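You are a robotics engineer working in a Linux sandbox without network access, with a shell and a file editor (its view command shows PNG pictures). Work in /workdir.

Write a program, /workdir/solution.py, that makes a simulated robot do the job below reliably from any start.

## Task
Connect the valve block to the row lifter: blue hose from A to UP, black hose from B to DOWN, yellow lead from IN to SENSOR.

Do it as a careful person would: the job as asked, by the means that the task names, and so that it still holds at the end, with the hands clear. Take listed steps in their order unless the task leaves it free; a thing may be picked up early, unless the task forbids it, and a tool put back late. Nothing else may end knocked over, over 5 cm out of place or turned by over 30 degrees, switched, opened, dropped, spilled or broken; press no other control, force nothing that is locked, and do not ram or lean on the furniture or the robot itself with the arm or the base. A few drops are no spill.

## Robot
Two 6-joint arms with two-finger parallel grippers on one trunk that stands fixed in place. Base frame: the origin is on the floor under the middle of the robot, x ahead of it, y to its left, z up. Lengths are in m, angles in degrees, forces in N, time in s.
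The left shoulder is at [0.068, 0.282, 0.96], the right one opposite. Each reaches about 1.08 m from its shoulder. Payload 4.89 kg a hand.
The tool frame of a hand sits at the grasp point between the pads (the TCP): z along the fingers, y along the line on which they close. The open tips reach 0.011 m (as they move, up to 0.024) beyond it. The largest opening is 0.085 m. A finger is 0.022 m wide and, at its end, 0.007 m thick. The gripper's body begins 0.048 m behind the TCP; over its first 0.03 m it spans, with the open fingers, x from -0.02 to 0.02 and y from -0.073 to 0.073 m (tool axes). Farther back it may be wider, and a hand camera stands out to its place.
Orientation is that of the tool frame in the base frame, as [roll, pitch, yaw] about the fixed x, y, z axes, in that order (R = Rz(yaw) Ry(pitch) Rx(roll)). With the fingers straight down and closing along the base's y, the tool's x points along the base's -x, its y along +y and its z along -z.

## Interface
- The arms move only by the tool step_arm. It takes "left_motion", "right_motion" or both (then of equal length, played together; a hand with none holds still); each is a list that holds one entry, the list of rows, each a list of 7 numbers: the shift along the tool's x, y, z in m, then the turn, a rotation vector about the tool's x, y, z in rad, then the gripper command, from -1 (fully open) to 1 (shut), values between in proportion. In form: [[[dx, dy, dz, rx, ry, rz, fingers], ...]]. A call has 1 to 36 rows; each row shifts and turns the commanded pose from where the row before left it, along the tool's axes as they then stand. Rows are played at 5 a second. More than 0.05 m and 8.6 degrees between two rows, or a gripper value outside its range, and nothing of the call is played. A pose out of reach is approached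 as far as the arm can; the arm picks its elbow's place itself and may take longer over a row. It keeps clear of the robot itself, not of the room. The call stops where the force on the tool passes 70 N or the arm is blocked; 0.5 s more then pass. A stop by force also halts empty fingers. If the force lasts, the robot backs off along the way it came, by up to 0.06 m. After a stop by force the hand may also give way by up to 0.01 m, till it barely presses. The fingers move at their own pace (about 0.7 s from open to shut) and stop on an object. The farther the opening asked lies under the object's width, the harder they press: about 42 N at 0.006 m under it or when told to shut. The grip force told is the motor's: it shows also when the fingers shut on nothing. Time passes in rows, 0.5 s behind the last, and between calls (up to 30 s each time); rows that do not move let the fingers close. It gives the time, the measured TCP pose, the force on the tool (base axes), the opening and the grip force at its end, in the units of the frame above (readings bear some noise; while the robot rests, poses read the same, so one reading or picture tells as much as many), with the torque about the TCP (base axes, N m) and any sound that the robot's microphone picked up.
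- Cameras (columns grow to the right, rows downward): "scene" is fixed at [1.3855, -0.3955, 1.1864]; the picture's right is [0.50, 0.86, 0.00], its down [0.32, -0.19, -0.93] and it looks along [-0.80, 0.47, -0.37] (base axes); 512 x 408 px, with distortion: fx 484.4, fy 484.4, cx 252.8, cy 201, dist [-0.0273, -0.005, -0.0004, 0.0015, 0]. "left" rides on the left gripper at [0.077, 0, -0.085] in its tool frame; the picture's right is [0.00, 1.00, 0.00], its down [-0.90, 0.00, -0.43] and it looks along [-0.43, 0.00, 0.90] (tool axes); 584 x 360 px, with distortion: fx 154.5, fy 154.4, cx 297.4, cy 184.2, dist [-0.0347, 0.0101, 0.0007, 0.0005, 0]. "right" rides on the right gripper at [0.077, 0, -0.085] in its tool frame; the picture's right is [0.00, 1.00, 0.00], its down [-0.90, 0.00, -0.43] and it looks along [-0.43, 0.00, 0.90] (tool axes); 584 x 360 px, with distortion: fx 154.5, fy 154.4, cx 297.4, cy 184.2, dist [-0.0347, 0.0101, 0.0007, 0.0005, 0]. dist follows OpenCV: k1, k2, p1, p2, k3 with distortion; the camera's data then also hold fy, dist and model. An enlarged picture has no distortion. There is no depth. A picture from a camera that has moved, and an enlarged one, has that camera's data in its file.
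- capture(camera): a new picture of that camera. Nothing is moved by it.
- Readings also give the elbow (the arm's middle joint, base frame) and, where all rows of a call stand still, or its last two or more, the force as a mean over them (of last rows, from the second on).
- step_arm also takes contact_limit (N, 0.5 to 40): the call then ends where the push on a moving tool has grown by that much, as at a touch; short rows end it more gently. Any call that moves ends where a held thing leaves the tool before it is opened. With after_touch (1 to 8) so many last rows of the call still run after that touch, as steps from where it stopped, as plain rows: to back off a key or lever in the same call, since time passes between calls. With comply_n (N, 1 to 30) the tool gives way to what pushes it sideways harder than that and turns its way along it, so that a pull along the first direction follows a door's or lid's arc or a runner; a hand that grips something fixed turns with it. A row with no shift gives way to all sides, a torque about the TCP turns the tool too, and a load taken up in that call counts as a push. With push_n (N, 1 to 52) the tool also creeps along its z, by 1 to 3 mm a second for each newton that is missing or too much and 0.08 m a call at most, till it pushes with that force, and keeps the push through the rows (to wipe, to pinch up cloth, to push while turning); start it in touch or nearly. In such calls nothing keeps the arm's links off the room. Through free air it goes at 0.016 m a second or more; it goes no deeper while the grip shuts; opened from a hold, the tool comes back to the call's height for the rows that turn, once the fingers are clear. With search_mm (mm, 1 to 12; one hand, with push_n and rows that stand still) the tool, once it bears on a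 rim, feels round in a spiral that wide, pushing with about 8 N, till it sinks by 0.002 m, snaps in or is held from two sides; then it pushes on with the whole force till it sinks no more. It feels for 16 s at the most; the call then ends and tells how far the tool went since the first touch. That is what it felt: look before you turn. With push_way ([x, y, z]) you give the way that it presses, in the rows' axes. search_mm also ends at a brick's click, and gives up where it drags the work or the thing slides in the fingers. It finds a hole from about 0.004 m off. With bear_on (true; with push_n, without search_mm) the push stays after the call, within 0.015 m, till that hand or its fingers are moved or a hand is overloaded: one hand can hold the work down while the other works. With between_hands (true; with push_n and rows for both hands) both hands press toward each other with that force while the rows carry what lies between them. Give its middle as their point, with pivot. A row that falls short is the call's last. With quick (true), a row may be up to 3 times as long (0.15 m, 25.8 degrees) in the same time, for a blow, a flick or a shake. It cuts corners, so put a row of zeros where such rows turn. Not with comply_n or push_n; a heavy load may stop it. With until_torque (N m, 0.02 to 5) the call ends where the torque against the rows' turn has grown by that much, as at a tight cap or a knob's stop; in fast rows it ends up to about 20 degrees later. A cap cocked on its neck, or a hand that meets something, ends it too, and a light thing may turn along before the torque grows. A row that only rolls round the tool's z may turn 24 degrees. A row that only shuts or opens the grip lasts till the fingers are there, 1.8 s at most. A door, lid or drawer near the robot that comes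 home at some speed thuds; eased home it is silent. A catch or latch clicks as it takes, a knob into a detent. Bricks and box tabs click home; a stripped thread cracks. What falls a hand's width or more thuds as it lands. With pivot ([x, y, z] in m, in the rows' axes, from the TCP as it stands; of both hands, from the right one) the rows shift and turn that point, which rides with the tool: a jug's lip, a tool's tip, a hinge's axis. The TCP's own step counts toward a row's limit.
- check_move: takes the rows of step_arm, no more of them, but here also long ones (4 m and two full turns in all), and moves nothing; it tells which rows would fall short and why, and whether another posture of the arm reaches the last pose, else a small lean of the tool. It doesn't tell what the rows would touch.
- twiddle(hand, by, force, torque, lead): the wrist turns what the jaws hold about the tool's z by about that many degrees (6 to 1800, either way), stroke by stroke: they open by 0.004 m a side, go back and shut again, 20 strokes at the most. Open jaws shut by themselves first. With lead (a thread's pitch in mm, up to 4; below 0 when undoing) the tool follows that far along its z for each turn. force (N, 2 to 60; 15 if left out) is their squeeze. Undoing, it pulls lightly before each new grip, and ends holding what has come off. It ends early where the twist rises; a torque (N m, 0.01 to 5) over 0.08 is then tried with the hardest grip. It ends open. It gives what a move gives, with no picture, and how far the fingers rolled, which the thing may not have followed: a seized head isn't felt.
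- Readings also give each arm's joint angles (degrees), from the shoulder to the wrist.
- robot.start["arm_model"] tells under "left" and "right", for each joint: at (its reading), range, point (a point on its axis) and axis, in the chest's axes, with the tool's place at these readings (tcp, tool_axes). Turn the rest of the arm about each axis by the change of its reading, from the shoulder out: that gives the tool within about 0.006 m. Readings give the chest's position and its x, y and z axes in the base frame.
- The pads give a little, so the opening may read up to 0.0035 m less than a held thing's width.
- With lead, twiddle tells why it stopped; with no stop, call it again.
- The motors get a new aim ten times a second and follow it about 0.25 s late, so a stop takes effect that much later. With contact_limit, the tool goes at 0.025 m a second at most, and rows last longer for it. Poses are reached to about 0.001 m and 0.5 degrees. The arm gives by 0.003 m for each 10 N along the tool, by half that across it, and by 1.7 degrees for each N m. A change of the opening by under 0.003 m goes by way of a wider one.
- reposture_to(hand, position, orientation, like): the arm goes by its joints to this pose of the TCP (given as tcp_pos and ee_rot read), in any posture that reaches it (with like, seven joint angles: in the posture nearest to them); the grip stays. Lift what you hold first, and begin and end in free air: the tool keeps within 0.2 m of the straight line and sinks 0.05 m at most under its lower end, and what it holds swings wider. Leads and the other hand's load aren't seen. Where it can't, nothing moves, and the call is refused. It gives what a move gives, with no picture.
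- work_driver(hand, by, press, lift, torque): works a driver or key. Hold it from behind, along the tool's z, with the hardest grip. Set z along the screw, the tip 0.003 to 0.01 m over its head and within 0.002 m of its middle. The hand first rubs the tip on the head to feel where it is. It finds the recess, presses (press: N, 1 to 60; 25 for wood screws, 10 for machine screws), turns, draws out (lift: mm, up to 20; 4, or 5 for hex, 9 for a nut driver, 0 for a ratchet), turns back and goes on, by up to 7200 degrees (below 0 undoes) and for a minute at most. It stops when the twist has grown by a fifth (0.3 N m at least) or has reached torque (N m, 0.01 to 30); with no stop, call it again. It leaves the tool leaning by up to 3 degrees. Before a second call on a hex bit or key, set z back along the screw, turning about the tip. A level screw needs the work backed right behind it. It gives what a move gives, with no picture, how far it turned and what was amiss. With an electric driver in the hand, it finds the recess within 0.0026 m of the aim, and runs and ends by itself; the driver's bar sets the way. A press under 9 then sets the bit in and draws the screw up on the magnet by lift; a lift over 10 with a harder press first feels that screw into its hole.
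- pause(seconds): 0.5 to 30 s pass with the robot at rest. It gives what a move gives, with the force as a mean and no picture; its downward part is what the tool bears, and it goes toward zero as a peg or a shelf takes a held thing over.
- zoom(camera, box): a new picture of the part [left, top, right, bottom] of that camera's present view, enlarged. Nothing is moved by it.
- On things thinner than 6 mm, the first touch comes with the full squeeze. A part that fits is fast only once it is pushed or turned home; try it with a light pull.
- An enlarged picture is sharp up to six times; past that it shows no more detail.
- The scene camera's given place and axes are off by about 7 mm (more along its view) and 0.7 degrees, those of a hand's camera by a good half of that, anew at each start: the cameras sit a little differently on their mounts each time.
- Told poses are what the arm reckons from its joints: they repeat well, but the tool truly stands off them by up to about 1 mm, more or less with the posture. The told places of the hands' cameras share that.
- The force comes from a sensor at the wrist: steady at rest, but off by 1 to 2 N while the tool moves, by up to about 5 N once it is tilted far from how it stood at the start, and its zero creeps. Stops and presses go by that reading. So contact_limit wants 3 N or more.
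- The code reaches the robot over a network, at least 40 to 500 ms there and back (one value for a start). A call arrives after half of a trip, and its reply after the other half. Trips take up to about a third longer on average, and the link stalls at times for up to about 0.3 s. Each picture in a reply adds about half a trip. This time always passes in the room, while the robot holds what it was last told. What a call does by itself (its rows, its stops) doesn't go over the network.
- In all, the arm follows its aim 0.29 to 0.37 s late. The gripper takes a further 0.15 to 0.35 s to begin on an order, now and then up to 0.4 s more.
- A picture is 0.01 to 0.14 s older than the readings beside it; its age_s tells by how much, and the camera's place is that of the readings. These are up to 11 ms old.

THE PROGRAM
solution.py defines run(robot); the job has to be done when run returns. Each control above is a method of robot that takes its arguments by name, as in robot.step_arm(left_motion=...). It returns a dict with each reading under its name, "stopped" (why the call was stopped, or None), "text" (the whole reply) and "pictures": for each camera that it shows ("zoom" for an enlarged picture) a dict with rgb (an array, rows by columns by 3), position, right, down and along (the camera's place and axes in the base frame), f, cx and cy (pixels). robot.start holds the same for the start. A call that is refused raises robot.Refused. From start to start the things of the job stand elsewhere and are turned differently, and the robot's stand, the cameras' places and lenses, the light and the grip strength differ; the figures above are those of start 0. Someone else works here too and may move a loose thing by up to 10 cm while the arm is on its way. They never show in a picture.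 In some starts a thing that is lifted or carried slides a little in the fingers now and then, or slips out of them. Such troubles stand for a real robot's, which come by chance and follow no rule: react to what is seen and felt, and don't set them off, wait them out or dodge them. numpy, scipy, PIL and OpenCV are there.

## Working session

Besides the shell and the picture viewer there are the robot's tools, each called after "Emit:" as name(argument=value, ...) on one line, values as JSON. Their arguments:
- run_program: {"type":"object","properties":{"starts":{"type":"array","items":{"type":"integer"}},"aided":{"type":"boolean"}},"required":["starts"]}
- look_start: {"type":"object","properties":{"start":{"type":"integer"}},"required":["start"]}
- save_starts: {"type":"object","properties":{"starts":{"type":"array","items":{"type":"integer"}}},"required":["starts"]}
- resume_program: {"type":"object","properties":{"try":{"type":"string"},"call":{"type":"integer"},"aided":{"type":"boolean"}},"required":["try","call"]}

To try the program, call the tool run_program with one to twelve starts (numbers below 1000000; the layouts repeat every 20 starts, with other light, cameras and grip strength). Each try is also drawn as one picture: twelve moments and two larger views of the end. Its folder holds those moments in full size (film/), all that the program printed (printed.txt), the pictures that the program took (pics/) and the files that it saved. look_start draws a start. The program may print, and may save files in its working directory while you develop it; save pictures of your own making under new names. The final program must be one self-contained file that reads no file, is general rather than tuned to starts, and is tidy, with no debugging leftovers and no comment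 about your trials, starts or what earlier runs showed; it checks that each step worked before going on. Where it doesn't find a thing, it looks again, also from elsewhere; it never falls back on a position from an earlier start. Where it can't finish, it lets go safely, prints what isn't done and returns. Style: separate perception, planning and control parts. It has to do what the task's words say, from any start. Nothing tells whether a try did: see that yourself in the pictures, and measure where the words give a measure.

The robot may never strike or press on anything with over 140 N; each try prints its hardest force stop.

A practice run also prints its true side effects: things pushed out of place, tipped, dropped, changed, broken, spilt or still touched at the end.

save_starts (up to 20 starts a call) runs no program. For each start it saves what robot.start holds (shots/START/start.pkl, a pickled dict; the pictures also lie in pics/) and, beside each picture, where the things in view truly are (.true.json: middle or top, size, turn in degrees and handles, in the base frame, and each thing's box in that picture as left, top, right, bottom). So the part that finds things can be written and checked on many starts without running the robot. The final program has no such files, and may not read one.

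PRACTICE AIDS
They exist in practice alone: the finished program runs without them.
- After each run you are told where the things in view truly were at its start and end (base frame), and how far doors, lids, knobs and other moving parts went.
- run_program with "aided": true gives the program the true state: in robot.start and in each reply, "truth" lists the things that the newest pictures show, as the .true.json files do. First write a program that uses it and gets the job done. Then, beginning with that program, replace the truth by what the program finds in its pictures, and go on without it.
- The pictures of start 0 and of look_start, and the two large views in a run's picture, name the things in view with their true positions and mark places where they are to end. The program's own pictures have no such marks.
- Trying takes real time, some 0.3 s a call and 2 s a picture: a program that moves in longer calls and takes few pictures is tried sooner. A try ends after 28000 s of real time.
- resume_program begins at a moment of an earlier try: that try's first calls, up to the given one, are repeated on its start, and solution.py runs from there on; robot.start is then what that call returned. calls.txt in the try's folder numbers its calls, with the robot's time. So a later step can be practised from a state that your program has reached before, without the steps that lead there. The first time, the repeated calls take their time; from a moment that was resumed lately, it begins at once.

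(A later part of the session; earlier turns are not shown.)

```bash
cd /workdir && ls -R runs/002_start0 && cat runs/002_start0/calls.txt | cut -c1-200 && grep -v "^left\|^chest\|^{'stopped" runs/002_start0/printed.txt | head -70
```

```text
runs/002_start0:
calls.txt
film
film.png
log.pkl
pics
printed.txt
solution.py

runs/002_start0/film:
00_0s.png
01_0s.png
02_0s.png
03_7s.png
04_7s.png
05_7s.png
06_7s.png
07_7s.png
08_7s.png
09_11s.png
10_11s.png
11_11s.png

runs/002_start0/pics:
000_left.json
000_left.png
000_right.json
000_right.png
000_scene.json
000_scene.png
001_zoom.json
001_zoom.png
002_zoom.json
002_zoom.png
003_zoom.json
003_zoom.png
004_zoom.json
004_zoom.png
006_right.json
006_right.png
007_zoom.json
007_zoom.png
010_right.json
010_right.png
011_zoom.json
011_zoom.png
012_zoom.json
012_zoom.png
014_right.json
014_right.png
015_zoom.json
015_zoom.png
1 0.1 s zoom
2 0.4 s zoom
3 0.7 s zoom
4 1.0 s zoom
5 4.3 s step_arm
6 4.5 s capture
7 4.8 s zoom
8 6.7 s step_arm
9 6.8 s capture
10 7.1 s zoom
11 7.4 s zoom
12 9.9 s step_arm
13 10.2 s capture
14 10.5 s zoom
5.11 times; it has an f, cx and cy of its own
{'position': array([ 1.3855, -0.3955,  1.1864]), 'right': array([0.5045, 0.8634, 0.    ]), 'down': array([ 0.3232, -0.1888, -0.9273]), 'along': array([-0.8007,  0.4678, -0.3743]), 'f': 2477.7, 'cx': 129.7, 'cy': 132.9, 'age_s': 0.08, 'rgb': (410, 512, 3)}
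4.07 times; it has an f, cx and cy of its own
{'position': array([ 1.3855, -0.3955,  1.1864]), 'right': array([0.5045, 0.8634, 0.    ]), 'down': array([ 0.3232, -0.1888, -0.9273]), 'along': array([-0.8007,  0.4678, -0.3743]), 'f': 1969.9, 'cx': -242.5, 'cy': -117.9, 'age_s': 0.046, 'rgb': (410, 512, 3)}
4.24 times; it has an f, cx and cy of its own
{'position': array([ 1.3855, -0.3955,  1.1864]), 'right': array([0.5045, 0.8634, 0.    ]), 'down': array([ 0.3232, -0.1888, -0.9273]), 'along': array([-0.8007,  0.4678, -0.3743]), 'f': 2052.1, 'cx': -200.2, 'cy': -365.7, 'age_s': 0.038, 'rgb': (410, 512, 3)}
3.37 times; it has an f, cx and cy of its own
{'position': array([ 1.3855, -0.3955,  1.1864]), 'right': array([0.5045, 0.8634, 0.    ]), 'down': array([ 0.3232, -0.1888, -0.9273]), 'along': array([-0.8007,  0.4678, -0.3743]), 'f': 1632.7, 'cx': -208.8, 'cy': 682.8, 'age_s': 0.097, 'rgb': (410, 512, 3)}
t: 4.3
right_tcp_pos: [0.6505, 0.0199, 0.9492]
right_ee_rot: [180.0, -0.2, -89.9]
right_wrist_force: [0.3, 0.7, 0.5]
right_torque: [-0.1, 0.02, -0.01]
right_finger_gap: 0.0853
right_gripper_force: 0.1
right_joint angles: [26.3, 35.9, 0.0, 70.8, 106.6, 90.2, -63.8]
right_elbow: [0.28, -0.3031, 1.3041]
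right joints allow a turn about the tool's z of: [230.0, -110.0]
taken
1.94 times; it has an f, cx and cy of its own
{'position': array([ 0.6495, -0.0571,  1.034 ]), 'right': array([-1.0e+00, -2.0e-04, -1.3e-03]), 'down': array([-8.000e-04,  9.040e-01,  4.276e-01]), 'along': array([ 0.0011,  0.4276, -0.904 ]), 'f': 299.1, 'cx': 303.3, 'cy': 188.5, 'age_s': 0.042, 'rgb': (359, 584, 3)}
t: 6.7
right_tcp_pos: [0.5593, 0.1202, 0.8208]
right_ee_rot: [180.0, 15.1, -90.1]
right_wrist_force: [1.8, 1.2, -0.9]
right_torque: [-0.12, 0.24, 0.09]
right_finger_gap: 0.0853
right_gripper_force: 0.2
right_joint angles: [32.5, 40.0, 0.0, 88.8, 137.0, 77.3, -56.5]
right_elbow: [0.286, -0.2672, 1.286]
right joints allow a turn about the tool's z of: [230.0, -110.0]
2.20 times; it has an f, cx and cy of its own
{'position': array([0.5585, 0.0236, 0.8821]), 'right': array([-1.    ,  0.0018,  0.0012]), 'down': array([0.0022, 0.7585, 0.6516]), 'along': array([ 2.000e-04,  6.516e-01, -7.585e-01]), 'f': 339.4, 'cx': 286.3, 'cy': 98.7, 'age_s': 0.046, 'rgb': (359, 584, 3)}
2.27 times; it has an f, cx and cy of its own
{'position': array([ 1.3855, -0.3955,  1.1864]), 'right': array([0.5045, 0.8634, 0.    ]), 'down': array([ 0.3232, -0.1888, -0.9273]), 'along': array([-0.8007,  0.4678, -0.3743]), 'f': 1098.4, 'cx': 285.4, 'cy': 275.3, 'age_s': 0.045, 'rgb': (410, 512, 3)}
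t: 9.9
right_tcp_pos: [0.8404, 0.1202, 0.8205]
right_ee_rot: [179.8, 15.2, -90.1]
right_wrist_force: [2.4, 0.7, -1.4]
right_torque: [-0.05, 0.31, 0.09]
right_finger_gap: 0.0853
right_gripper_force: 0.1
right_joint angles: [23.0, 76.8, 0.0, 15.0, 97.8, 76.0, -66.2]
right_elbow: [0.4381, -0.2521, 1.0571]
right joints allow a turn about the tool's z of: [240.0, -100.0]
2.20 times; it has an f, cx and cy of its own
{'position': array([0.8395, 0.0238, 0.8816]), 'right': array([-1.    ,  0.0017,  0.0012]), 'down': array([0.0022, 0.7587, 0.6514]), 'along': array([ 1.000e-04,  6.514e-01, -7.588e-01]), 'f': 339.4, 'cx': 286.3, 'cy': 98.7, 'age_s': 0.036, 'rgb': (359, 584, 3)}
```

```bash
cd /workdir && cat > mont.py <<'EOF'
import sys,cv2,numpy as np
def mont(files,out,cols=3,rot=False,scale=1.0):
    ims=[cv2.imread(f) if isinstance(f,str) else f for f in files]
    ims=[cv2.resize(i,None,fx=scale,fy=scale,interpolation=cv2.INTER_AREA if scale<1 else cv2.INTER_CUBIC) if scale!=1 else i for i in ims]
    H=max(i.shape[0] for i in ims);W=max(i.shape[1] for i in ims)
    rows=-(-len(ims)//cols)
    M=np.zeros((rows*H,cols*W,3),np.uint8)
    for k,i in enumerate(ims):
        if rot: i=i[::-1,::-1]
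        M[k//cols*H:k//cols*H+i.shape[0],k%cols*W:k%cols*W+i.shape[1]]=i
    cv2.imwrite(out,M)
if __name__=='__main__':
    mont(sys.argv[3:],sys.argv[1],int(sys.argv[2]))
EOF
P=runs/002_start0/pics; python3 mont.py v/a.png 3 $P/001_zoom.png $P/002_zoom.png $P/003_zoom.png $P/004_zoom.png $P/012_zoom.png;  python3 mont.py v/b.png 2 $P/006_right.png $P/007_zoom.png $P/010_right.png $P/011_zoom.png $P/014_right.png $P/015_zoom.png
```

```text
(no output)
```

View /workdir/v/a.png

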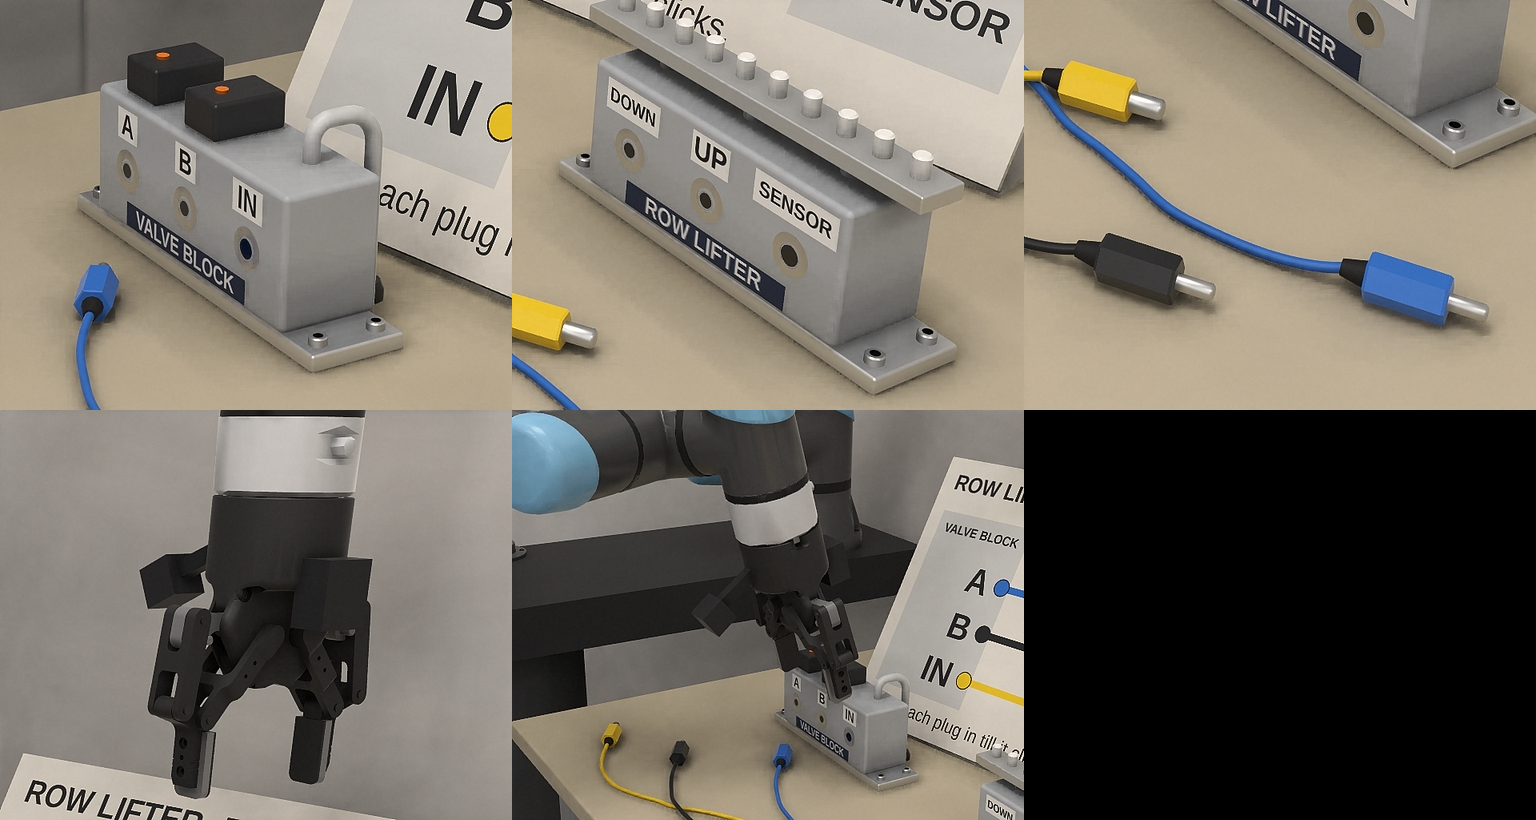

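View /workdir/v/b.png

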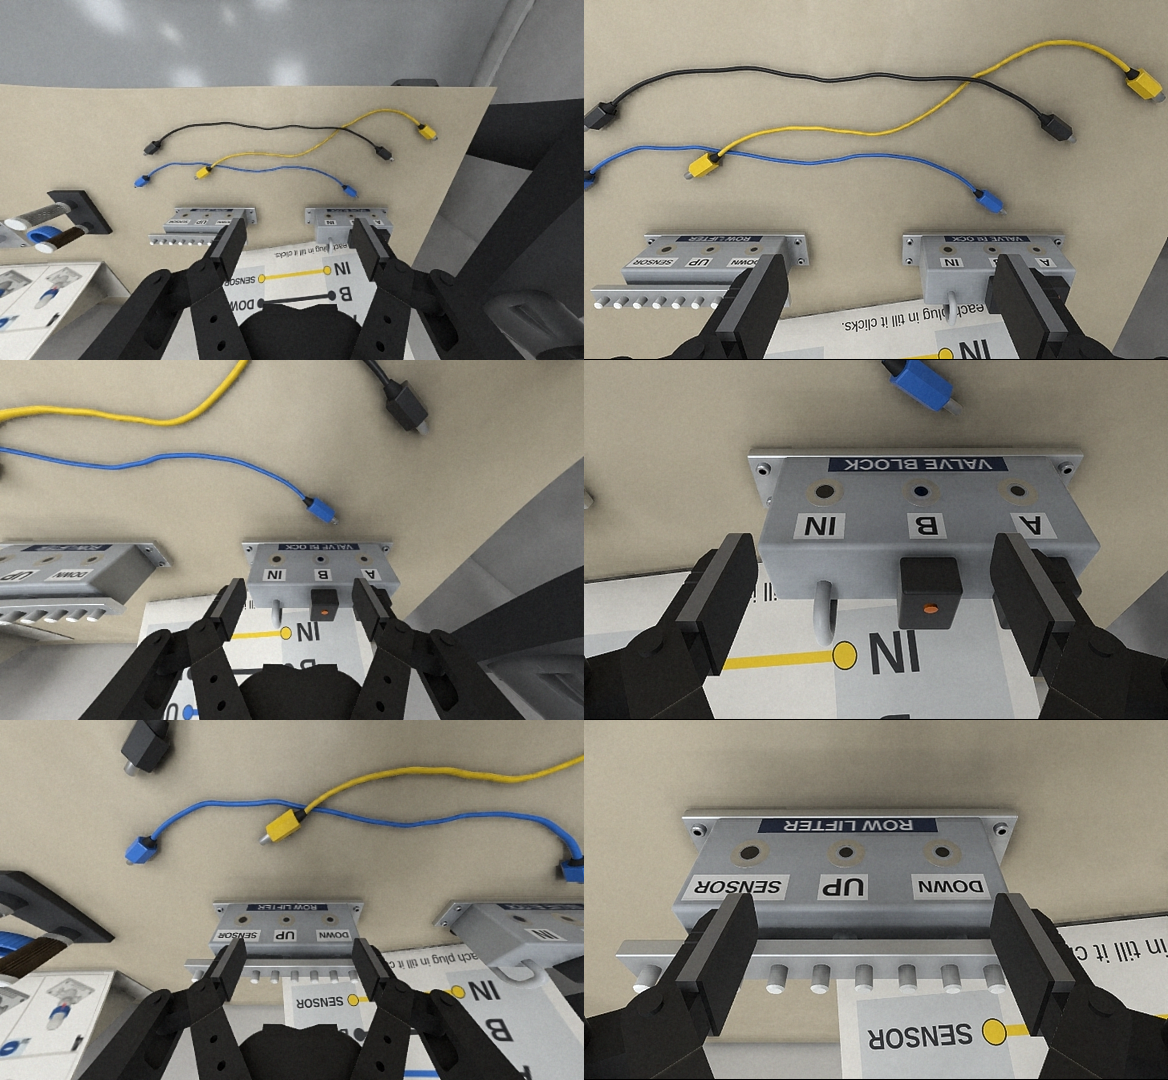

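```bash
cd /workdir && cat > dev.py <<'EOF'
import numpy as np, pickle, cv2
from scipy.spatial.transform import Rotation as Rot
def pose(r,h):
    return np.array(r[h+'_tcp_pos']), Rot.from_euler('xyz', r[h+'_ee_rot'], degrees=True).as_matrix()
def toolR(heading, tilt):
    h=np.radians(heading); t=np.radians(tilt)
    d=np.array([np.cos(h),np.sin(h),0]); up=np.array([0,0,1.])
    z=d*np.sin(t)-up*np.cos(t); x=-d*np.cos(t)-up*np.sin(t)
    return np.stack([x,np.cross(z,x),z],1)
def rows_to(p0,R0,p1,R1,g,step=0.04,ang=8):
    rv=Rot.from_matrix(R0.T@R1).as_rotvec()
    n=int(max(1,np.ceil(np.linalg.norm(p1-p0)/step),np.ceil(np.degrees(np.linalg.norm(rv))/ang)))
    rows=[];R=R0
    for i in range(n):
        rows.append([*map(float,R.T@(p1-p0)/n),*map(float,rv/n),g]); R=R@Rot.from_rotvec(rv/n).as_matrix()
    return rows
def ray(p,u,v):
    if 'dist' in p:
        K=np.array([[p['f'],0,p['cx']],[0,p['fy'],p['cy']],[0,0,1]])
        x,y=cv2.undistortPoints(np.array([[[u,v]]],float),K,np.array(p['dist']))[0,0]
    else: x,y=(u-p['cx'])/p['f'],(v-p['cy'])/p['f']
    d=p['right']*x+p['down']*y+p['along']; return p['position'],d/np.linalg.norm(d)
def tri(rays):
    A=sum(np.eye(3)-np.outer(d,d) for o,d in rays); b=sum((np.eye(3)-np.outer(d,d))@o for o,d in rays)
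    X=np.linalg.solve(A,b); return X,[np.linalg.norm(np.cross(X-o,d)) for o,d in rays]
def proj(p,X):
    d=np.asarray(X)-p['position']; z=d@p['along']
    return np.stack([d@p['right']/z*p['f']+p['cx'],d@p['down']/z*p['f']+p['cy']],-1)
EOF
python3 -c "
from dev import *
L=pickle.load(open('runs/002_start0/log.pkl','rb'))
for i,l in enumerate(L): print(i,list(l.keys())[:4],list(l['pictures']), l.get('right_tcp_pos'))
Z=lambda i:L[i]['pictures']['zoom']
for n,a,b in [('A',(127,170),(1018-584,491-360)),('B',(184,208),(921-584,491-360)),('IN',(246,248),(825-584,491-360))]:
    print(n,tri([ray(Z(0),*a),ray(Z(9),*b)]))
for n,a,b in [('DOWN',(628-512,150),(942-584,852-720)),('UP',(705-512,200),(846-584,852-720)),('SENS',(789-512,256),(749-584,852-720))]:
    print(n,tri([ray(Z(1),*a),ray(Z(13),*b)]))
"
```

```text
0 ['stopped', 'text', '5.11 times; it has an f, cx and cy of its own', 'pictures'] ['zoom'] None
1 ['stopped', 'text', '4.07 times; it has an f, cx and cy of its own', 'pictures'] ['zoom'] None
2 ['stopped', 'text', '4.24 times; it has an f, cx and cy of its own', 'pictures'] ['zoom'] None
3 ['stopped', 'text', '3.37 times; it has an f, cx and cy of its own', 'pictures'] ['zoom'] None
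4 ['stopped', 'text', 't', 'left_tcp_pos'] [] [0.6505, 0.0199, 0.9492]
5 ['stopped', 'text', 'taken', 'pictures'] ['right'] None
6 ['stopped', 'text', '1.94 times; it has an f, cx and cy of its own', 'pictures'] ['zoom'] None
7 ['stopped', 'text', 't', 'left_tcp_pos'] [] [0.5593, 0.1202, 0.8208]
8 ['stopped', 'text', 'taken', 'pictures'] ['right'] None
9 ['stopped', 'text', '2.20 times; it has an f, cx and cy of its own', 'pictures'] ['zoom'] None
10 ['stopped', 'text', '2.27 times; it has an f, cx and cy of its own', 'pictures'] ['zoom'] None
11 ['stopped', 'text', 't', 'left_tcp_pos'] [] [0.8404, 0.1202, 0.8205]
12 ['stopped', 'text', 'taken', 'pictures'] ['right'] None
13 ['stopped', 'text', '2.20 times; it has an f, cx and cy of its own', 'pictures'] ['zoom'] None
A (array([0.48295015, 0.13944153, 0.75433485]), [np.float64(0.011939524993096763), np.float64(0.011939524993096638)])
B (array([0.53218953, 0.13955845, 0.75415764]), [np.float64(0.011864522812393669), np.float64(0.011864522812393502)])
IN (array([0.58093924, 0.14029922, 0.75373514]), [np.float64(0.011545618769018776), np.float64(0.011545618769018764)])
DOWN (array([0.80228289, 0.13946269, 0.75481925]), [np.float64(0.01173399020574751), np.float64(0.011733990205747818)])
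UP (array([0.85091345, 0.14041605, 0.75419402]), [np.float64(0.011397974561698655), np.float64(0.011397974561698568)])
SENS (array([0.90027639, 0.140867  , 0.7536782 ]), [np.float64(0.011347981022868091), np.float64(0.011347981022867803)])
```

```bash
cd /workdir && cat > solution.py <<'EOF'
import sys; sys.path.insert(0,'/workdir')
from dev import *
def run(robot):
    r=robot.start
    log=[]
    def go(p1,R1,g=-1,h='right'):
        nonlocal r
        p,R=pose(r,h)
        r=robot.step_arm(**{h+'_motion':[rows_to(p,R,np.array(p1),R1,g)+[[0]*6+[g]]*2]})
        print(np.round(p1,4),r[h+'_tcp_pos'],r[h+'_ee_rot'],r['stopped'],r['t'])
        r=robot.pause(seconds=0.5); print('    ',r[h+'_tcp_pos'],r[h+'_ee_rot'])
    def zoomat(X,half,h='right'):
        c=robot.capture(camera=h)['pictures'][h]
        u,v=proj(c,X)
        z=robot.zoom(camera=h,box=[int(u-half),int(v-half*0.616),int(u+half),int(v+half*0.616)])['pictures']['zoom']
        log.append((r,c,z))
    B=np.array([0.532,0.15,0.755])
    go([0.53,0.0,0.95],toolR(90,0))
    for hd,t,back,up in [(90,15,0.04,0.04),(90,35,0.05,0.05),(60,20,0.05,0.05),(120,20,0.05,0.05),(90,0,0.05,0.07),(90,30,0.12,0.08)]:
        R=toolR(hd,t); d=np.array([np.cos(np.radians(hd)),np.sin(np.radians(hd)),0])
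        go(B-d*back+[0,0,up],R)
        zoomat(B,110); zoomat(B,49)
    print(robot.check_move(right_motion=[rows_to(*pose(r,'right'),np.array([1.0,0.08,0.76]),toolR(30,15),-1,step=0.1,ang=20)]))
    for g in [0,0.3,0.6,1]:
        r=robot.step_arm(right_motion=[[[0]*6+[g]]]); print(g,r['right_finger_gap'],r['right_gripper_force'],r['right_tcp_pos'],r['t'])
        zoomat(pose(r,'right')[0],110)
    pickle.dump(log,open('log.pkl','wb'))
EOF
```

```text
(no output)
```

Emit:
run_program(starts=[0])

```text
start 0: the program ran to its end; ended at 40 s after 51 calls; force stops 0; side effects: none; picture: runs/003_start0/film.png
truly, at the start (base frame, m): blue air hose middle [0.767, 0.051, 0.722]; blue hose plug middle [0.533, 0.103, 0.727], turned 53.0 degrees; blue hose plug middle [1.004, 0.078, 0.727], turned -59.0 degrees; black air hose middle [0.712, -0.031, 0.723]; black hose plug middle [0.476, 0.017, 0.727], turned 57.0 degrees; black hose plug middle [0.95, 0.004, 0.727], turned -58.0 degrees; yellow sensor lead middle [0.627, -0.01, 0.722]; yellow lead plug middle [0.403, -0.026, 0.727], turned 57.0 degrees; yellow lead plug middle [0.857, 0.058, 0.727], turned -59.0 degrees; hook-up chart middle [0.651, 0.364, 0.853], turned 12.0 degrees
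truly, at the end (base frame, m): blue air hose middle [0.767, 0.051, 0.722]; blue hose plug middle [0.533, 0.103, 0.727], turned 53.0 degrees; blue hose plug middle [1.004, 0.078, 0.727], turned -59.0 degrees; black air hose middle [0.712, -0.031, 0.723]; black hose plug middle [0.476, 0.017, 0.727], turned 57.0 degrees; black hose plug middle [0.95, 0.004, 0.727], turned -58.0 degrees; yellow sensor lead middle [0.627, -0.01, 0.722]; yellow lead plug middle [0.403, -0.026, 0.727], turned 57.0 degrees; yellow lead plug middle [0.857, 0.058, 0.727], turned -59.0 degrees; hook-up chart middle [0.651, 0.364, 0.853], turned 12.0 degrees
[0.53 0.   0.95] [0.5301, 0.0001, 0.9501] [179.9, 0.0, -89.9] None 3.6
     [0.5301, -0.0001, 0.9501] [179.9, 0.0, -89.9]
[0.532 0.11  0.795] [0.5327, 0.1102, 0.7947] [-179.7, 14.7, -89.8] None 7.0
     [0.5327, 0.1102, 0.7948] [-179.7, 14.7, -89.8]
[0.532 0.1   0.805] [0.532, 0.0999, 0.8051] [-179.9, 35.2, -90.3] None 11.1
     [0.532, 0.0999, 0.8051] [-179.9, 35.2, -90.3]
[0.507  0.1067 0.805 ] [0.5074, 0.1061, 0.8051] [179.7, 19.9, -120.1] None 15.6
     [0.5074, 0.1062, 0.8051] [179.7, 19.9, -120.1]
[0.557  0.1067 0.805 ] [0.5564, 0.108, 0.8045] [180.0, 19.8, -59.9] None 20.7
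     [0.5564, 0.108, 0.8045] [180.0, 19.8, -59.9]
[0.532 0.1   0.825] [0.532, 0.0993, 0.8255] [-179.9, 0.1, -90.1] None 25.2
     [0.5321, 0.0993, 0.8255] [-179.9, 0.1, -90.0]
[0.532 0.03  0.835] [0.5321, 0.0297, 0.8345] [180.0, 30.1, -90.2] None 29.5
     [0.5321, 0.0298, 0.8345] [180.0, 30.1, -90.2]
{'stopped': None, 'text': 'right hand would fall short: row 5 (row 5: joint 3 at its end (1 is at the shoulder); short by 0.08 m and 10.0 degrees; no clear posture reaches the last pose from here)', 'right hand would fall short': 'row 5 (row 5: joint 3 at its end (1 is at the shoulder); short by 0.08 m and 10.0 degrees; no clear posture reaches the last pose from here)', 'pictures': {}}
0 0.0428 0.0 [0.5321, 0.0298, 0.8345] 33.6
0.3 0.0299 0.0 [0.5321, 0.0298, 0.8345] 35.9
0.6 0.0167 0.1 [0.5321, 0.0298, 0.8345] 37.9
1 0.0 33.6 [0.5321, 0.0298, 0.8345] 39.9
```

```bash
cd /workdir && python3 -c "
from dev import *
from mont import mont
L=pickle.load(open('runs/003_start0/log.pkl','rb'))
mont([l[2]['rgb'][:,:,::-1] for l in L[:12]],'v/a.png',3,rot=True)
mont([l[2]['rgb'][:,:,::-1] for l in L[12:]],'v/b.png',2,rot=True)
"
```

```text
(no output)
```

View /workdir/v/a.png

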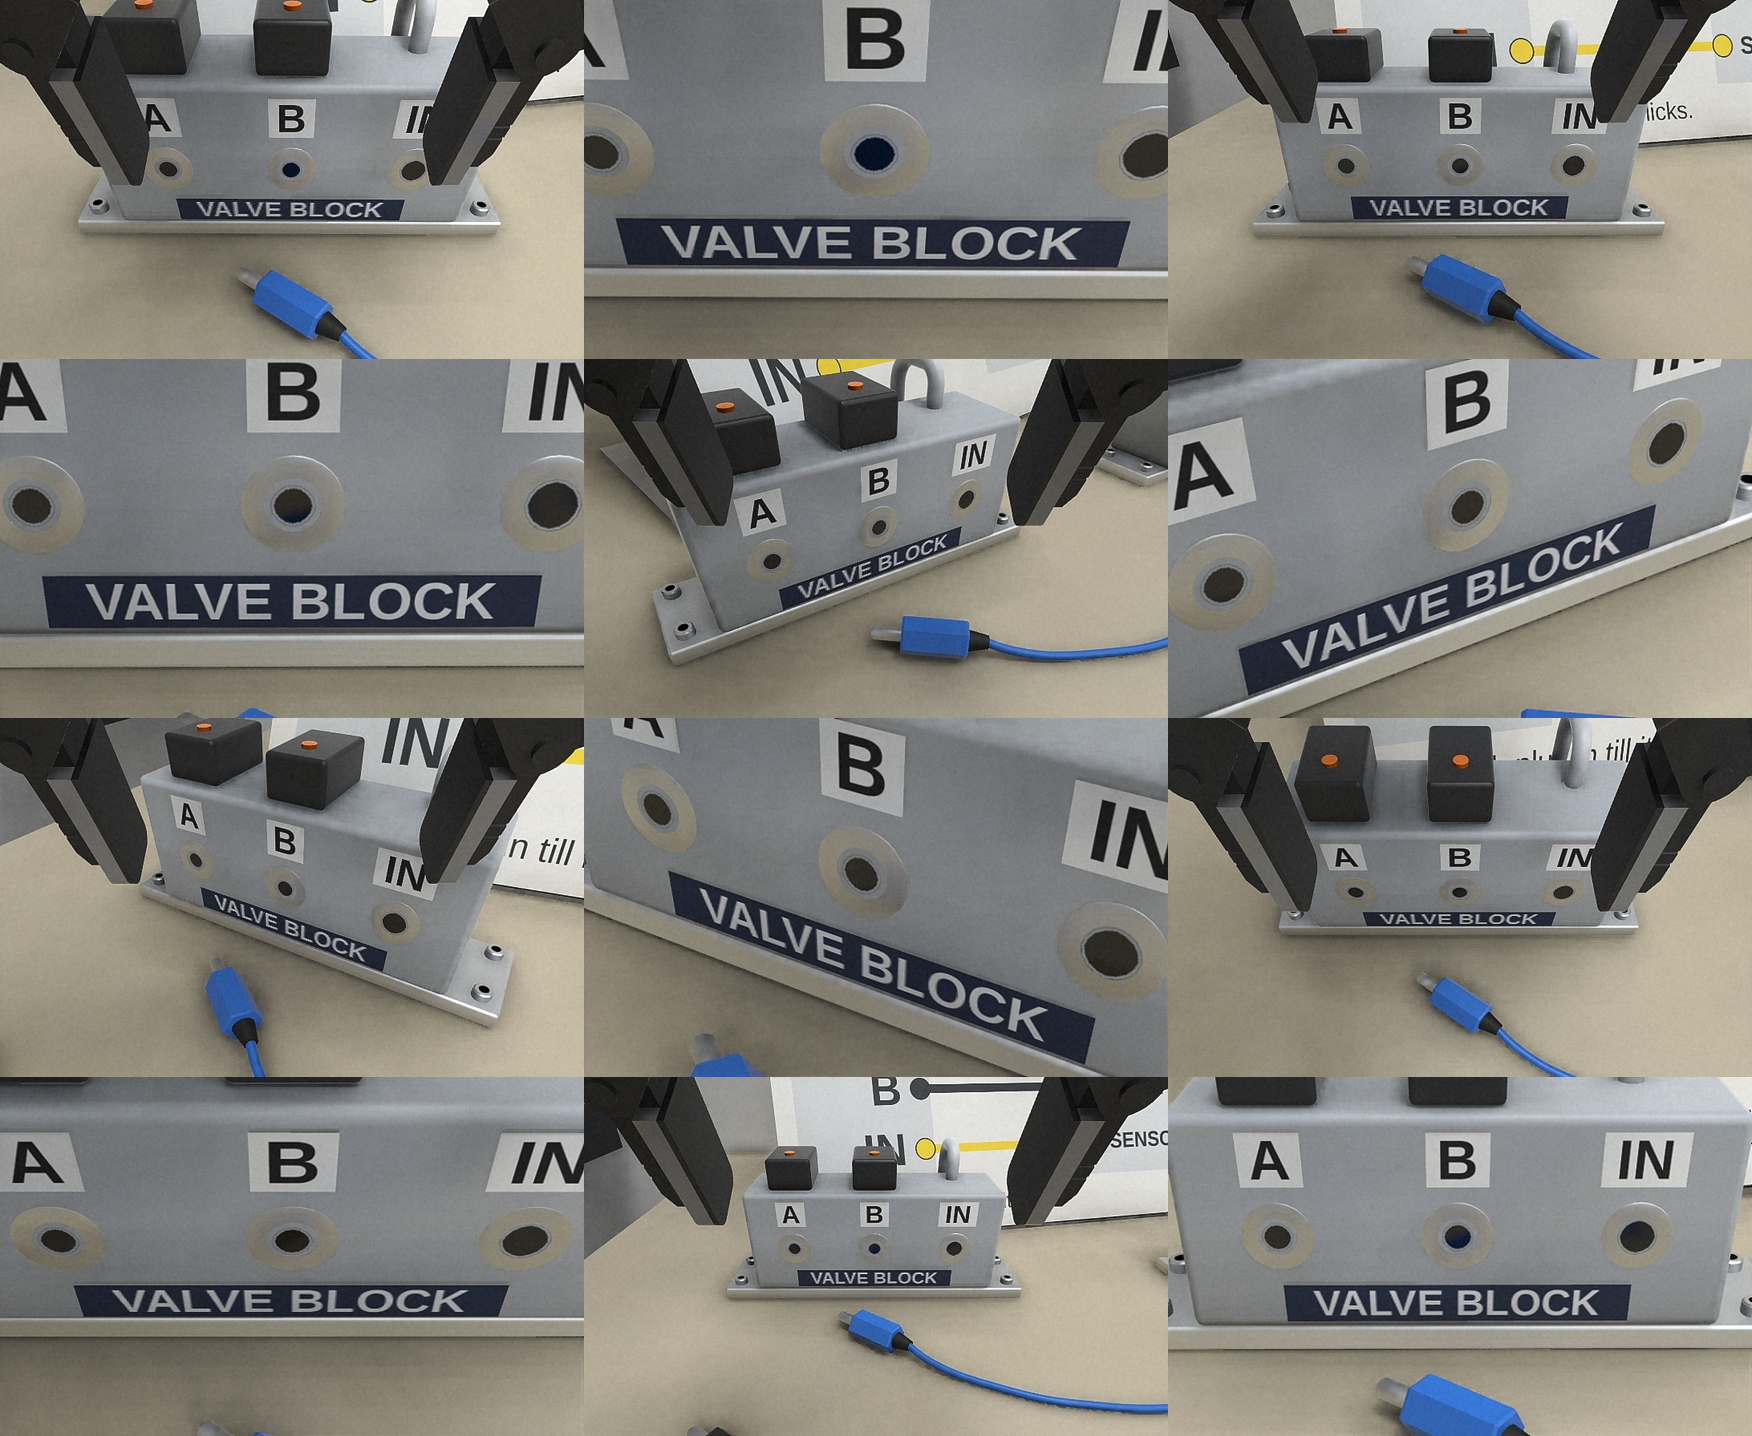

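```bash
cd /workdir && cat > t1.py <<'EOF'
from dev import *
from mont import mont
from scipy.optimize import least_squares
L=pickle.load(open('runs/003_start0/log.pkl','rb'))
guess={0:[(168,169),(290,169),(412,170)],2:[(178,165),(292,165),(406,165)],4:[(188,202),(294,167),(382,139)],6:[(195,142),(285,170),(394,204)],8:[(187,174),(291,174),(395,174)],10:[(210,171),(290,171),(370,171)]}
obs=[]
for i,gs in guess.items():
    r,c,z=L[i]; g=z['rgb'].astype(float).mean(2)
    for k,(u,v) in enumerate(gs):
        u,v=583-u,358-v
        w=g[v-14:v+15,u-14:u+15]; lo=w[12:17,12:17].mean(); hi=np.percentile(w,70)
        m=np.clip((hi-w)/(hi-lo)*2-0.5,0,1)
        n,lab=cv2.connectedComponents((m>0.3).astype(np.uint8)); m*=cv2.dilate((lab==lab[14,14]).astype(np.uint8),np.ones((3,3)))
        yy,xx=np.mgrid[-14:15,-14:15]; obs.append((i,k,u+(m*xx).sum()/m.sum(),v+(m*yy).sum()/m.sum()))
def cam(z,e):
    R=np.stack([z['right'],z['down'],z['along']],1)
    return z['position']+R@e[:3],R@Rot.from_rotvec(e[3:]).as_matrix()
def res(x):
    o=[]
    for i,k,u,v in obs:
        z=L[i][2]; p,R=cam(z,x[:6]); d=R.T@(x[6+3*k:9+3*k]-p)
        o+=[d[0]/d[2]*z['f']+z['cx']-u,d[1]/d[2]*z['f']+z['cy']-v]
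    return np.r_[np.array(o)/0.7,x[:3]/0.004,x[3:6]/0.007]
x0=np.r_[np.zeros(6),0.48,0.15,0.755,0.53,0.15,0.755,0.58,0.15,0.755]
s=least_squares(res,x0,x_scale=0.001); print(s.x[:3]*1000,np.degrees(s.x[3:6]),s.x[6:].reshape(3,3),s.fun.round(1)); print(np.sqrt(np.diag(np.linalg.inv(s.jac.T@s.jac)))*1000)
P=s.x[6:].reshape(3,3); ex=P[2]-P[0]; print(np.linalg.norm(ex)); ex[2]=0; ex/=np.linalg.norm(ex)
ims=[]
for i in (10,11,2):
    z=L[i][2]; p,R=cam(z,s.x[:6])
    a,b=np.meshgrid(np.arange(-0.09,0.09,0.00025),np.arange(0.06,-0.04,-0.00025))
    X=P[1]+a[...,None]*ex+b[...,None]*[0,0,1]; d=(X-p)@R
    ims.append(cv2.remap(z['rgb'][:,:,::-1],(d[...,0]/d[...,2]*z['f']+z['cx']).astype('f4'),(d[...,1]/d[...,2]*z['f']+z['cy']).astype('f4'),cv2.INTER_LINEAR))
mont(ims[1:],'v/a.png',2)
for l in L[::2][:6]:
    r,c,z=l; p,R=pose(r,'right'); Rc=np.stack([z['right'],z['down'],z['along']],1); print(R.T@(z['position']-p),Rot.from_matrix(R.T@Rc).as_euler('xyz',degrees=True))
EOF
python3 t1.py
```

```text
[-0.75482345 -4.67725536 -0.78172341] [-0.3873089  -0.18844464  0.26030503] [[0.48443202 0.14647082 0.75882081]
 [0.5339175  0.14631674 0.75870923]
 [0.58339569 0.14624631 0.75859723]] [ 0.3 -0.3  0.1 -0.3 -0.  -0.3  0.5 -0.2  0.6 -0.1  0.6 -0.  -0.2  0.1
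 -0.3  0.3 -0.4  0.5 -0.4  0.3 -0.4  0.  -0.5 -0.3 -0.1  0.   0.  -0.
  0.3 -0.1 -0.5  0.1 -0.1  0.2  0.3  0.2 -0.2 -1.2 -0.2 -1.  -0.5  0.6]
[0.65633066 1.2400201  1.40047968 2.68312396 2.85568498 4.8431624
 0.6409206  0.41193363 1.08464703 0.43308223 0.38748591 1.06835438
 0.68906139 0.41975673 1.07895377]
0.09896417326177952
[ 0.07728851  0.00099345 -0.08448408] [-25.46212723  -0.10800481  90.02600531]
[ 0.07722859  0.0004655  -0.08482929] [-2.54256776e+01  9.16826621e-03  8.99616210e+01]
[ 0.07772514  0.0007408  -0.08428638] [-2.55118685e+01 -2.82694830e-02  9.00007666e+01]
[ 0.0771099   0.00091174 -0.08419775] [-2.54436194e+01 -1.73124840e-02  9.00089996e+01]
[ 0.07735293  0.00075281 -0.08433658] [-2.54298054e+01  8.78561548e-03  9.00475672e+01]
[ 0.07708774  0.00041917 -0.08456361] [-2.54360697e+01  2.65729428e-02  8.99356033e+01]
```

View /workdir/v/a.png

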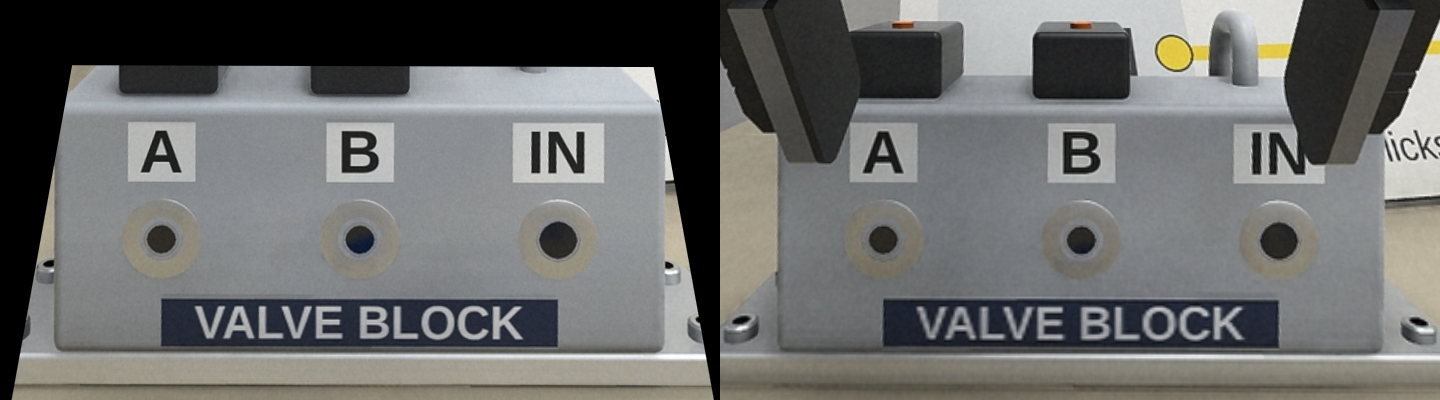

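View /workdir/v/b.png

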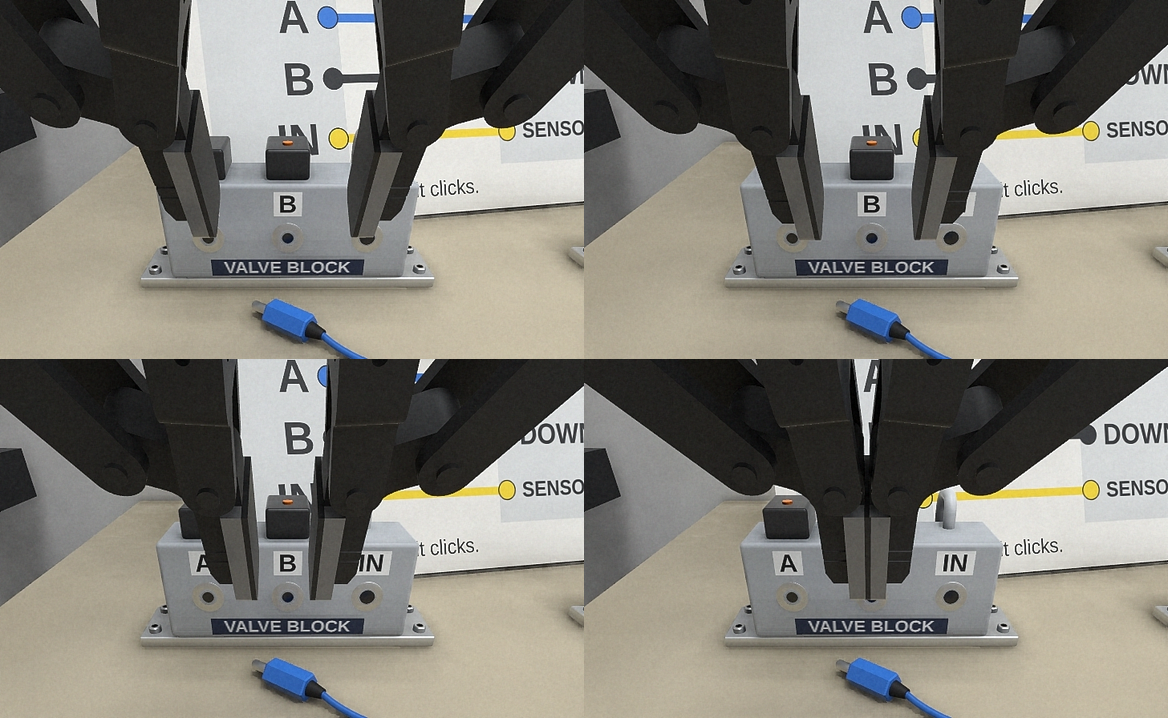

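```bash
cd /workdir && cat > solution.py <<'EOF'
import sys; sys.path.insert(0,'/workdir')
from dev import *
def run(robot):
    r=robot.start
    log=[]; h='right'
    def show(tag):
        extra=[l for l in r['text'].split('\n') if not l.startswith(('left','right','chest','t:'))]
        print(tag,r['t'],r[h+'_tcp_pos'],r[h+'_ee_rot'],'F',r[h+'_wrist_force'],'T',r[h+'_torque'],'gap',r[h+'_finger_gap'],r[h+'_gripper_force'],r['stopped'],extra)
    def go(p1,R1,g=-1,tag='go',step=0.04,**kw):
        nonlocal r
        p,R=pose(r,h)
        r=robot.step_arm(**{h+'_motion':[rows_to(p,R,np.array(p1),R1,g,step=step)+[[0]*6+[g]]*2]},**kw); show(tag)
    def zoomat(X,half,cam='right'):
        c=robot.capture(camera=cam)['pictures'][cam]
        u,v=proj(c,X); a=c['rgb'].shape[0]/c['rgb'].shape[1]
        z=robot.zoom(camera=cam,box=[int(u-half),int(v-half*a),int(u+half),int(v+half*a)])['pictures']['zoom']
        log.append((r,c,z))
    B=np.array([0.5339,0.1463,0.7587])
    hd=147; d=np.array([np.cos(np.radians(hd)),np.sin(np.radians(hd)),0]); R=toolR(hd,15)
    G=np.array([0.476,0.017,0.7275])-d*0.010
    tip=G-[0,0,0.0075-0.004]; T=tip-R[:,2]*0.024
    go(T+[0,0,0.15],R,0.1)
    go(T+[0,0,0.03],R,0.1); zoomat(G,60)
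    go(T+[0,0,0.008],R,0.1); zoomat(G,60)
    go(T-[0,0,0.008],R,0.1,'touch',step=0.002,contact_limit=4)
    p=pose(r,h)[0]
    r=robot.pause(seconds=0.5); show('pause')
    go(p+[0,0,0.0025],R,0.1); zoomat(G,60)
    r=robot.step_arm(right_motion=[[[0]*6+[1]]]); show('grip'); zoomat(G,60); zoomat(G,43,'scene')
    p,R0=pose(r,h); off=R0.T@(G-p); print(off)
    go(p+[0,0,0.04],R,1); zoomat(p+[0,0,0.04]+R@off,60)
    R=toolR(90,15); d=np.array([0,1.,0])
    T=B-d*0.034-R@off
    go(T-d*0.015,R,1); zoomat(B-d*0.03,60); zoomat(B-d*0.03,43,'scene')
    go(T-d*0.002,R,1); zoomat(B-d*0.03,60); zoomat(B-d*0.03,43,'scene')
    for i in range(11):
        go(T+d*0.002*(i+1),R,1,'in',contact_limit=25)
        if i%4==1: zoomat(B-d*0.03,60); zoomat(B-d*0.03,43,'scene')
        if r['stopped'] or abs(r[h+'_wrist_force'][1])>35: break
    zoomat(B-d*0.03,60); zoomat(B-d*0.03,43,'scene')
    p=pose(r,h)[0]
    for i in range(4):
        go(p-d*0.002*(i+1),R,1,'out',contact_limit=25)
    r=robot.step_arm(right_motion=[[[0]*6+[0.2]]]); show('open')
    go(pose(r,h)[0]+[0,-0.02,0.06],R,0.2); zoomat(B-d*0.03,60); zoomat(B-d*0.03,43,'scene')
    pickle.dump(log,open('log.pkl','wb'))
EOF
```

```text
(no output)
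```

Emit:
run_program(starts=[0])

```text
start 0: the program ran to its end; ended at 58 s after 67 calls; force stops 0; side effects: none; picture: runs/004_start0/film.png
truly, at the start (base frame, m): blue air hose middle [0.767, 0.051, 0.722]; blue hose plug middle [0.533, 0.103, 0.727], turned 53.0 degrees; blue hose plug middle [1.004, 0.078, 0.727], turned -59.0 degrees; black air hose middle [0.712, -0.031, 0.723]; black hose plug middle [0.476, 0.017, 0.727], turned 57.0 degrees; black hose plug middle [0.95, 0.004, 0.727], turned -58.0 degrees; yellow sensor lead middle [0.627, -0.01, 0.722]; yellow lead plug middle [0.403, -0.026, 0.727], turned 57.0 degrees; yellow lead plug middle [0.857, 0.058, 0.727], turned -59.0 degrees; hook-up chart middle [0.651, 0.364, 0.853], turned 12.0 degrees
truly, at the end (base frame, m): blue air hose middle [0.767, 0.051, 0.722]; blue hose plug middle [0.533, 0.103, 0.727], turned 53.0 degrees; blue hose plug middle [1.004, 0.078, 0.727], turned -59.0 degrees; black air hose middle [0.709, 0.013, 0.728]; black hose plug middle [0.535, 0.128, 0.756], turned 0.0 degrees; black hose plug middle [0.947, 0.003, 0.727], turned -69.0 degrees; yellow sensor lead middle [0.627, -0.01, 0.722]; yellow lead plug middle [0.403, -0.026, 0.727], turned 57.0 degrees; yellow lead plug middle [0.857, 0.058, 0.727], turned -59.0 degrees; hook-up chart middle [0.651, 0.364, 0.853], turned 12.0 degrees
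173 41.9 None []
[-6.22394500e-04 -4.49502118e-05  2.07687193e-02]
go 19.2 [0.4896, 0.0081, 0.7875] [-179.6, 15.1, -32.8] F [1.1, 0.4, -0.7] T [-0.03, 0.17, 0.04] gap 0.0173 41.7 None []
go 22.6 [0.5343, 0.0911, 0.7782] [179.8, 14.9, -90.2] F [1.7, 1.1, -1.2] T [-0.1, 0.21, 0.07] gap 0.0173 41.8 None []
go 25.2 [0.5337, 0.105, 0.7782] [-180.0, 15.2, -90.0] F [1.2, 0.0, -0.2] T [0.0, 0.15, 0.05] gap 0.0173 41.9 None []
in 27.7 [0.5341, 0.1077, 0.7788] [-179.9, 14.7, -89.9] F [2.1, 0.3, -1.7] T [0.02, 0.27, 0.11] gap 0.0173 41.6 None []
in 29.3 [0.5341, 0.1098, 0.7782] [180.0, 15.1, -90.4] F [4.0, -2.7, -2.1] T [-0.03, 0.1, -0.04] gap 0.0173 42.0 None []
in 31.9 [0.5346, 0.1114, 0.7786] [-179.9, 14.5, -89.8] F [3.1, -4.2, -2.1] T [-0.19, 0.17, 0.01] gap 0.0173 42.4 None []
in 33.3 [0.5345, 0.1138, 0.7784] [-179.9, 14.7, -90.2] F [5.4, -4.4, -4.2] T [-0.27, 0.2, -0.04] gap 0.0173 41.7 None []
in 34.8 [0.5343, 0.1149, 0.7785] [180.0, 14.8, -90.1] F [5.8, -9.9, -3.3] T [-0.14, 0.04, -0.13] gap 0.0173 42.3 None []
in 36.2 [0.5343, 0.1179, 0.7781] [-179.6, 15.3, -90.1] F [6.5, -8.5, -4.3] T [-0.31, 0.0, -0.14] gap 0.0173 41.8 None []
in 38.7 [0.5344, 0.1197, 0.7787] [179.9, 15.0, -90.0] F [9.8, -9.8, -5.2] T [-0.36, -0.03, -0.21] gap 0.0173 42.4 None ['heard: snap']
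in 40.1 [0.5344, 0.1198, 0.7788] [179.9, 14.8, -89.9] F [8.6, -17.7, -3.6] T [-0.4, -0.06, -0.18] gap 0.0173 41.9 None []
in 41.6 [0.5339, 0.1219, 0.7786] [179.9, 14.3, -89.9] F [9.6, -26.8, -4.6] T [-0.49, 0.0, -0.13] gap 0.0173 41.5 None []
in 43.0 [0.5344, 0.1257, 0.7787] [180.0, 15.0, -90.2] F [8.6, -28.5, -4.0] T [-0.6, -0.02, -0.07] gap 0.0173 41.9 None []
in 45.6 [0.534, 0.1283, 0.7788] [-179.8, 15.0, -90.1] F [11.0, -28.9, -2.3] T [-0.54, -0.03, -0.07] gap 0.0173 41.9 None []
out 48.1 [0.5342, 0.1283, 0.7787] [179.9, 15.2, -89.9] F [12.8, -24.6, -3.2] T [-0.53, 0.03, -0.09] gap 0.0173 41.4 None []
out 49.5 [0.534, 0.1281, 0.7786] [-179.8, 15.7, -90.0] F [14.8, -11.0, -5.3] T [-0.38, -0.04, -0.17] gap 0.0173 42.0 None []
out 51.0 [0.5337, 0.1279, 0.7788] [-179.6, 15.7, -90.0] F [16.1, 5.8, -7.0] T [0.04, -0.16, -0.3] gap 0.0173 42.0 None []
out 52.5 [0.5336, 0.1202, 0.7796] [-179.8, 15.2, -90.0] F [14.1, 6.0, -5.0] T [-0.09, -0.07, -0.33] gap 0.0173 41.6 None []
open 54.8 [0.5339, 0.1201, 0.7796] [-179.8, 15.2, -90.0] F [1.3, 0.3, 0.1] T [-0.05, 0.19, 0.06] gap 0.0337 0.0 None []
go 56.5 [0.5308, 0.0997, 0.8402] [178.8, 14.9, -89.4] F [0.4, 0.6, -2.5] T [0.0, 0.05, 0.03] gap 0.0337 0.1 None []
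```

```bash
cd /workdir && head -9 runs/004_start0/printed.txt && python3 -c "
from dev import *
from mont import mont
L=pickle.load(open('runs/004_start0/log.pkl','rb'))
H=[l[2]['rgb'][::-1,::-1,::-1] for l in L if l[2]['rgb'].shape[1]>520]
S=[l[2]['rgb'][:,:,::-1] for l in L if l[2]['rgb'].shape[1]<520]
mont(H[:12],'v/a.png',3,scale=0.85); mont(S[:8],'v/b.png',4,scale=0.7)
"
```

```text
go 5.0 [0.4895, 0.0083, 0.8967] [-179.9, 14.8, -32.9] F [0.6, 0.1, 0.5] T [0.01, 0.07, 0.03] gap 0.0381 0.2 None []
go 6.9 [0.4898, 0.0083, 0.777] [179.9, 15.0, -32.9] F [0.6, 0.6, -0.1] T [-0.07, 0.08, 0.05] gap 0.0381 0.1 None []
go 8.9 [0.489, 0.0076, 0.7556] [179.9, 15.0, -32.9] F [0.6, 0.2, 0.1] T [-0.01, 0.08, 0.04] gap 0.0381 0.0 None []
touch 11.7 [0.4893, 0.0082, 0.7448] [179.9, 15.0, -33.4] F [0.1, 0.1, 0.9] T [0.05, -0.02, 0.01] gap 0.0381 0.2 stopped in row 8 (right hand): the force on the tool changed by as much as was asked; the commanded pose now lies on the row's line, as far along as the tool got ["stopped in row 8 (right hand): the force on the tool changed by as much as was asked; the commanded pose now lies on the row's line, as far along as the tool got"]
pause 12.9 [0.4893, 0.0081, 0.7448] [179.9, 15.0, -33.4] F [0.0, 0.1, 0.3] T [0.01, -0.01, 0.0] gap 0.0381 0.2 None []
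go 14.3 [0.4895, 0.0083, 0.7475] [179.9, 15.0, -32.9] F [-0.2, 0.3, -0.2] T [-0.01, -0.03, 0.01] gap 0.0381 0.0 None []
grip 16.5 [0.4894, 0.0083, 0.7474] [179.9, 15.0, -32.9] F [-0.1, 0.4, 0.3] T [-0.04, -0.05, 0.01] gap 0.0173 41.9 None []
[-6.22394500e-04 -4.49502118e-05  2.07687193e-02]
go 19.2 [0.4896, 0.0081, 0.7875] [-179.6, 15.1, -32.8] F [1.1, 0.4, -0.7] T [-0.03, 0.17, 0.04] gap 0.0173 41.7 None []
```

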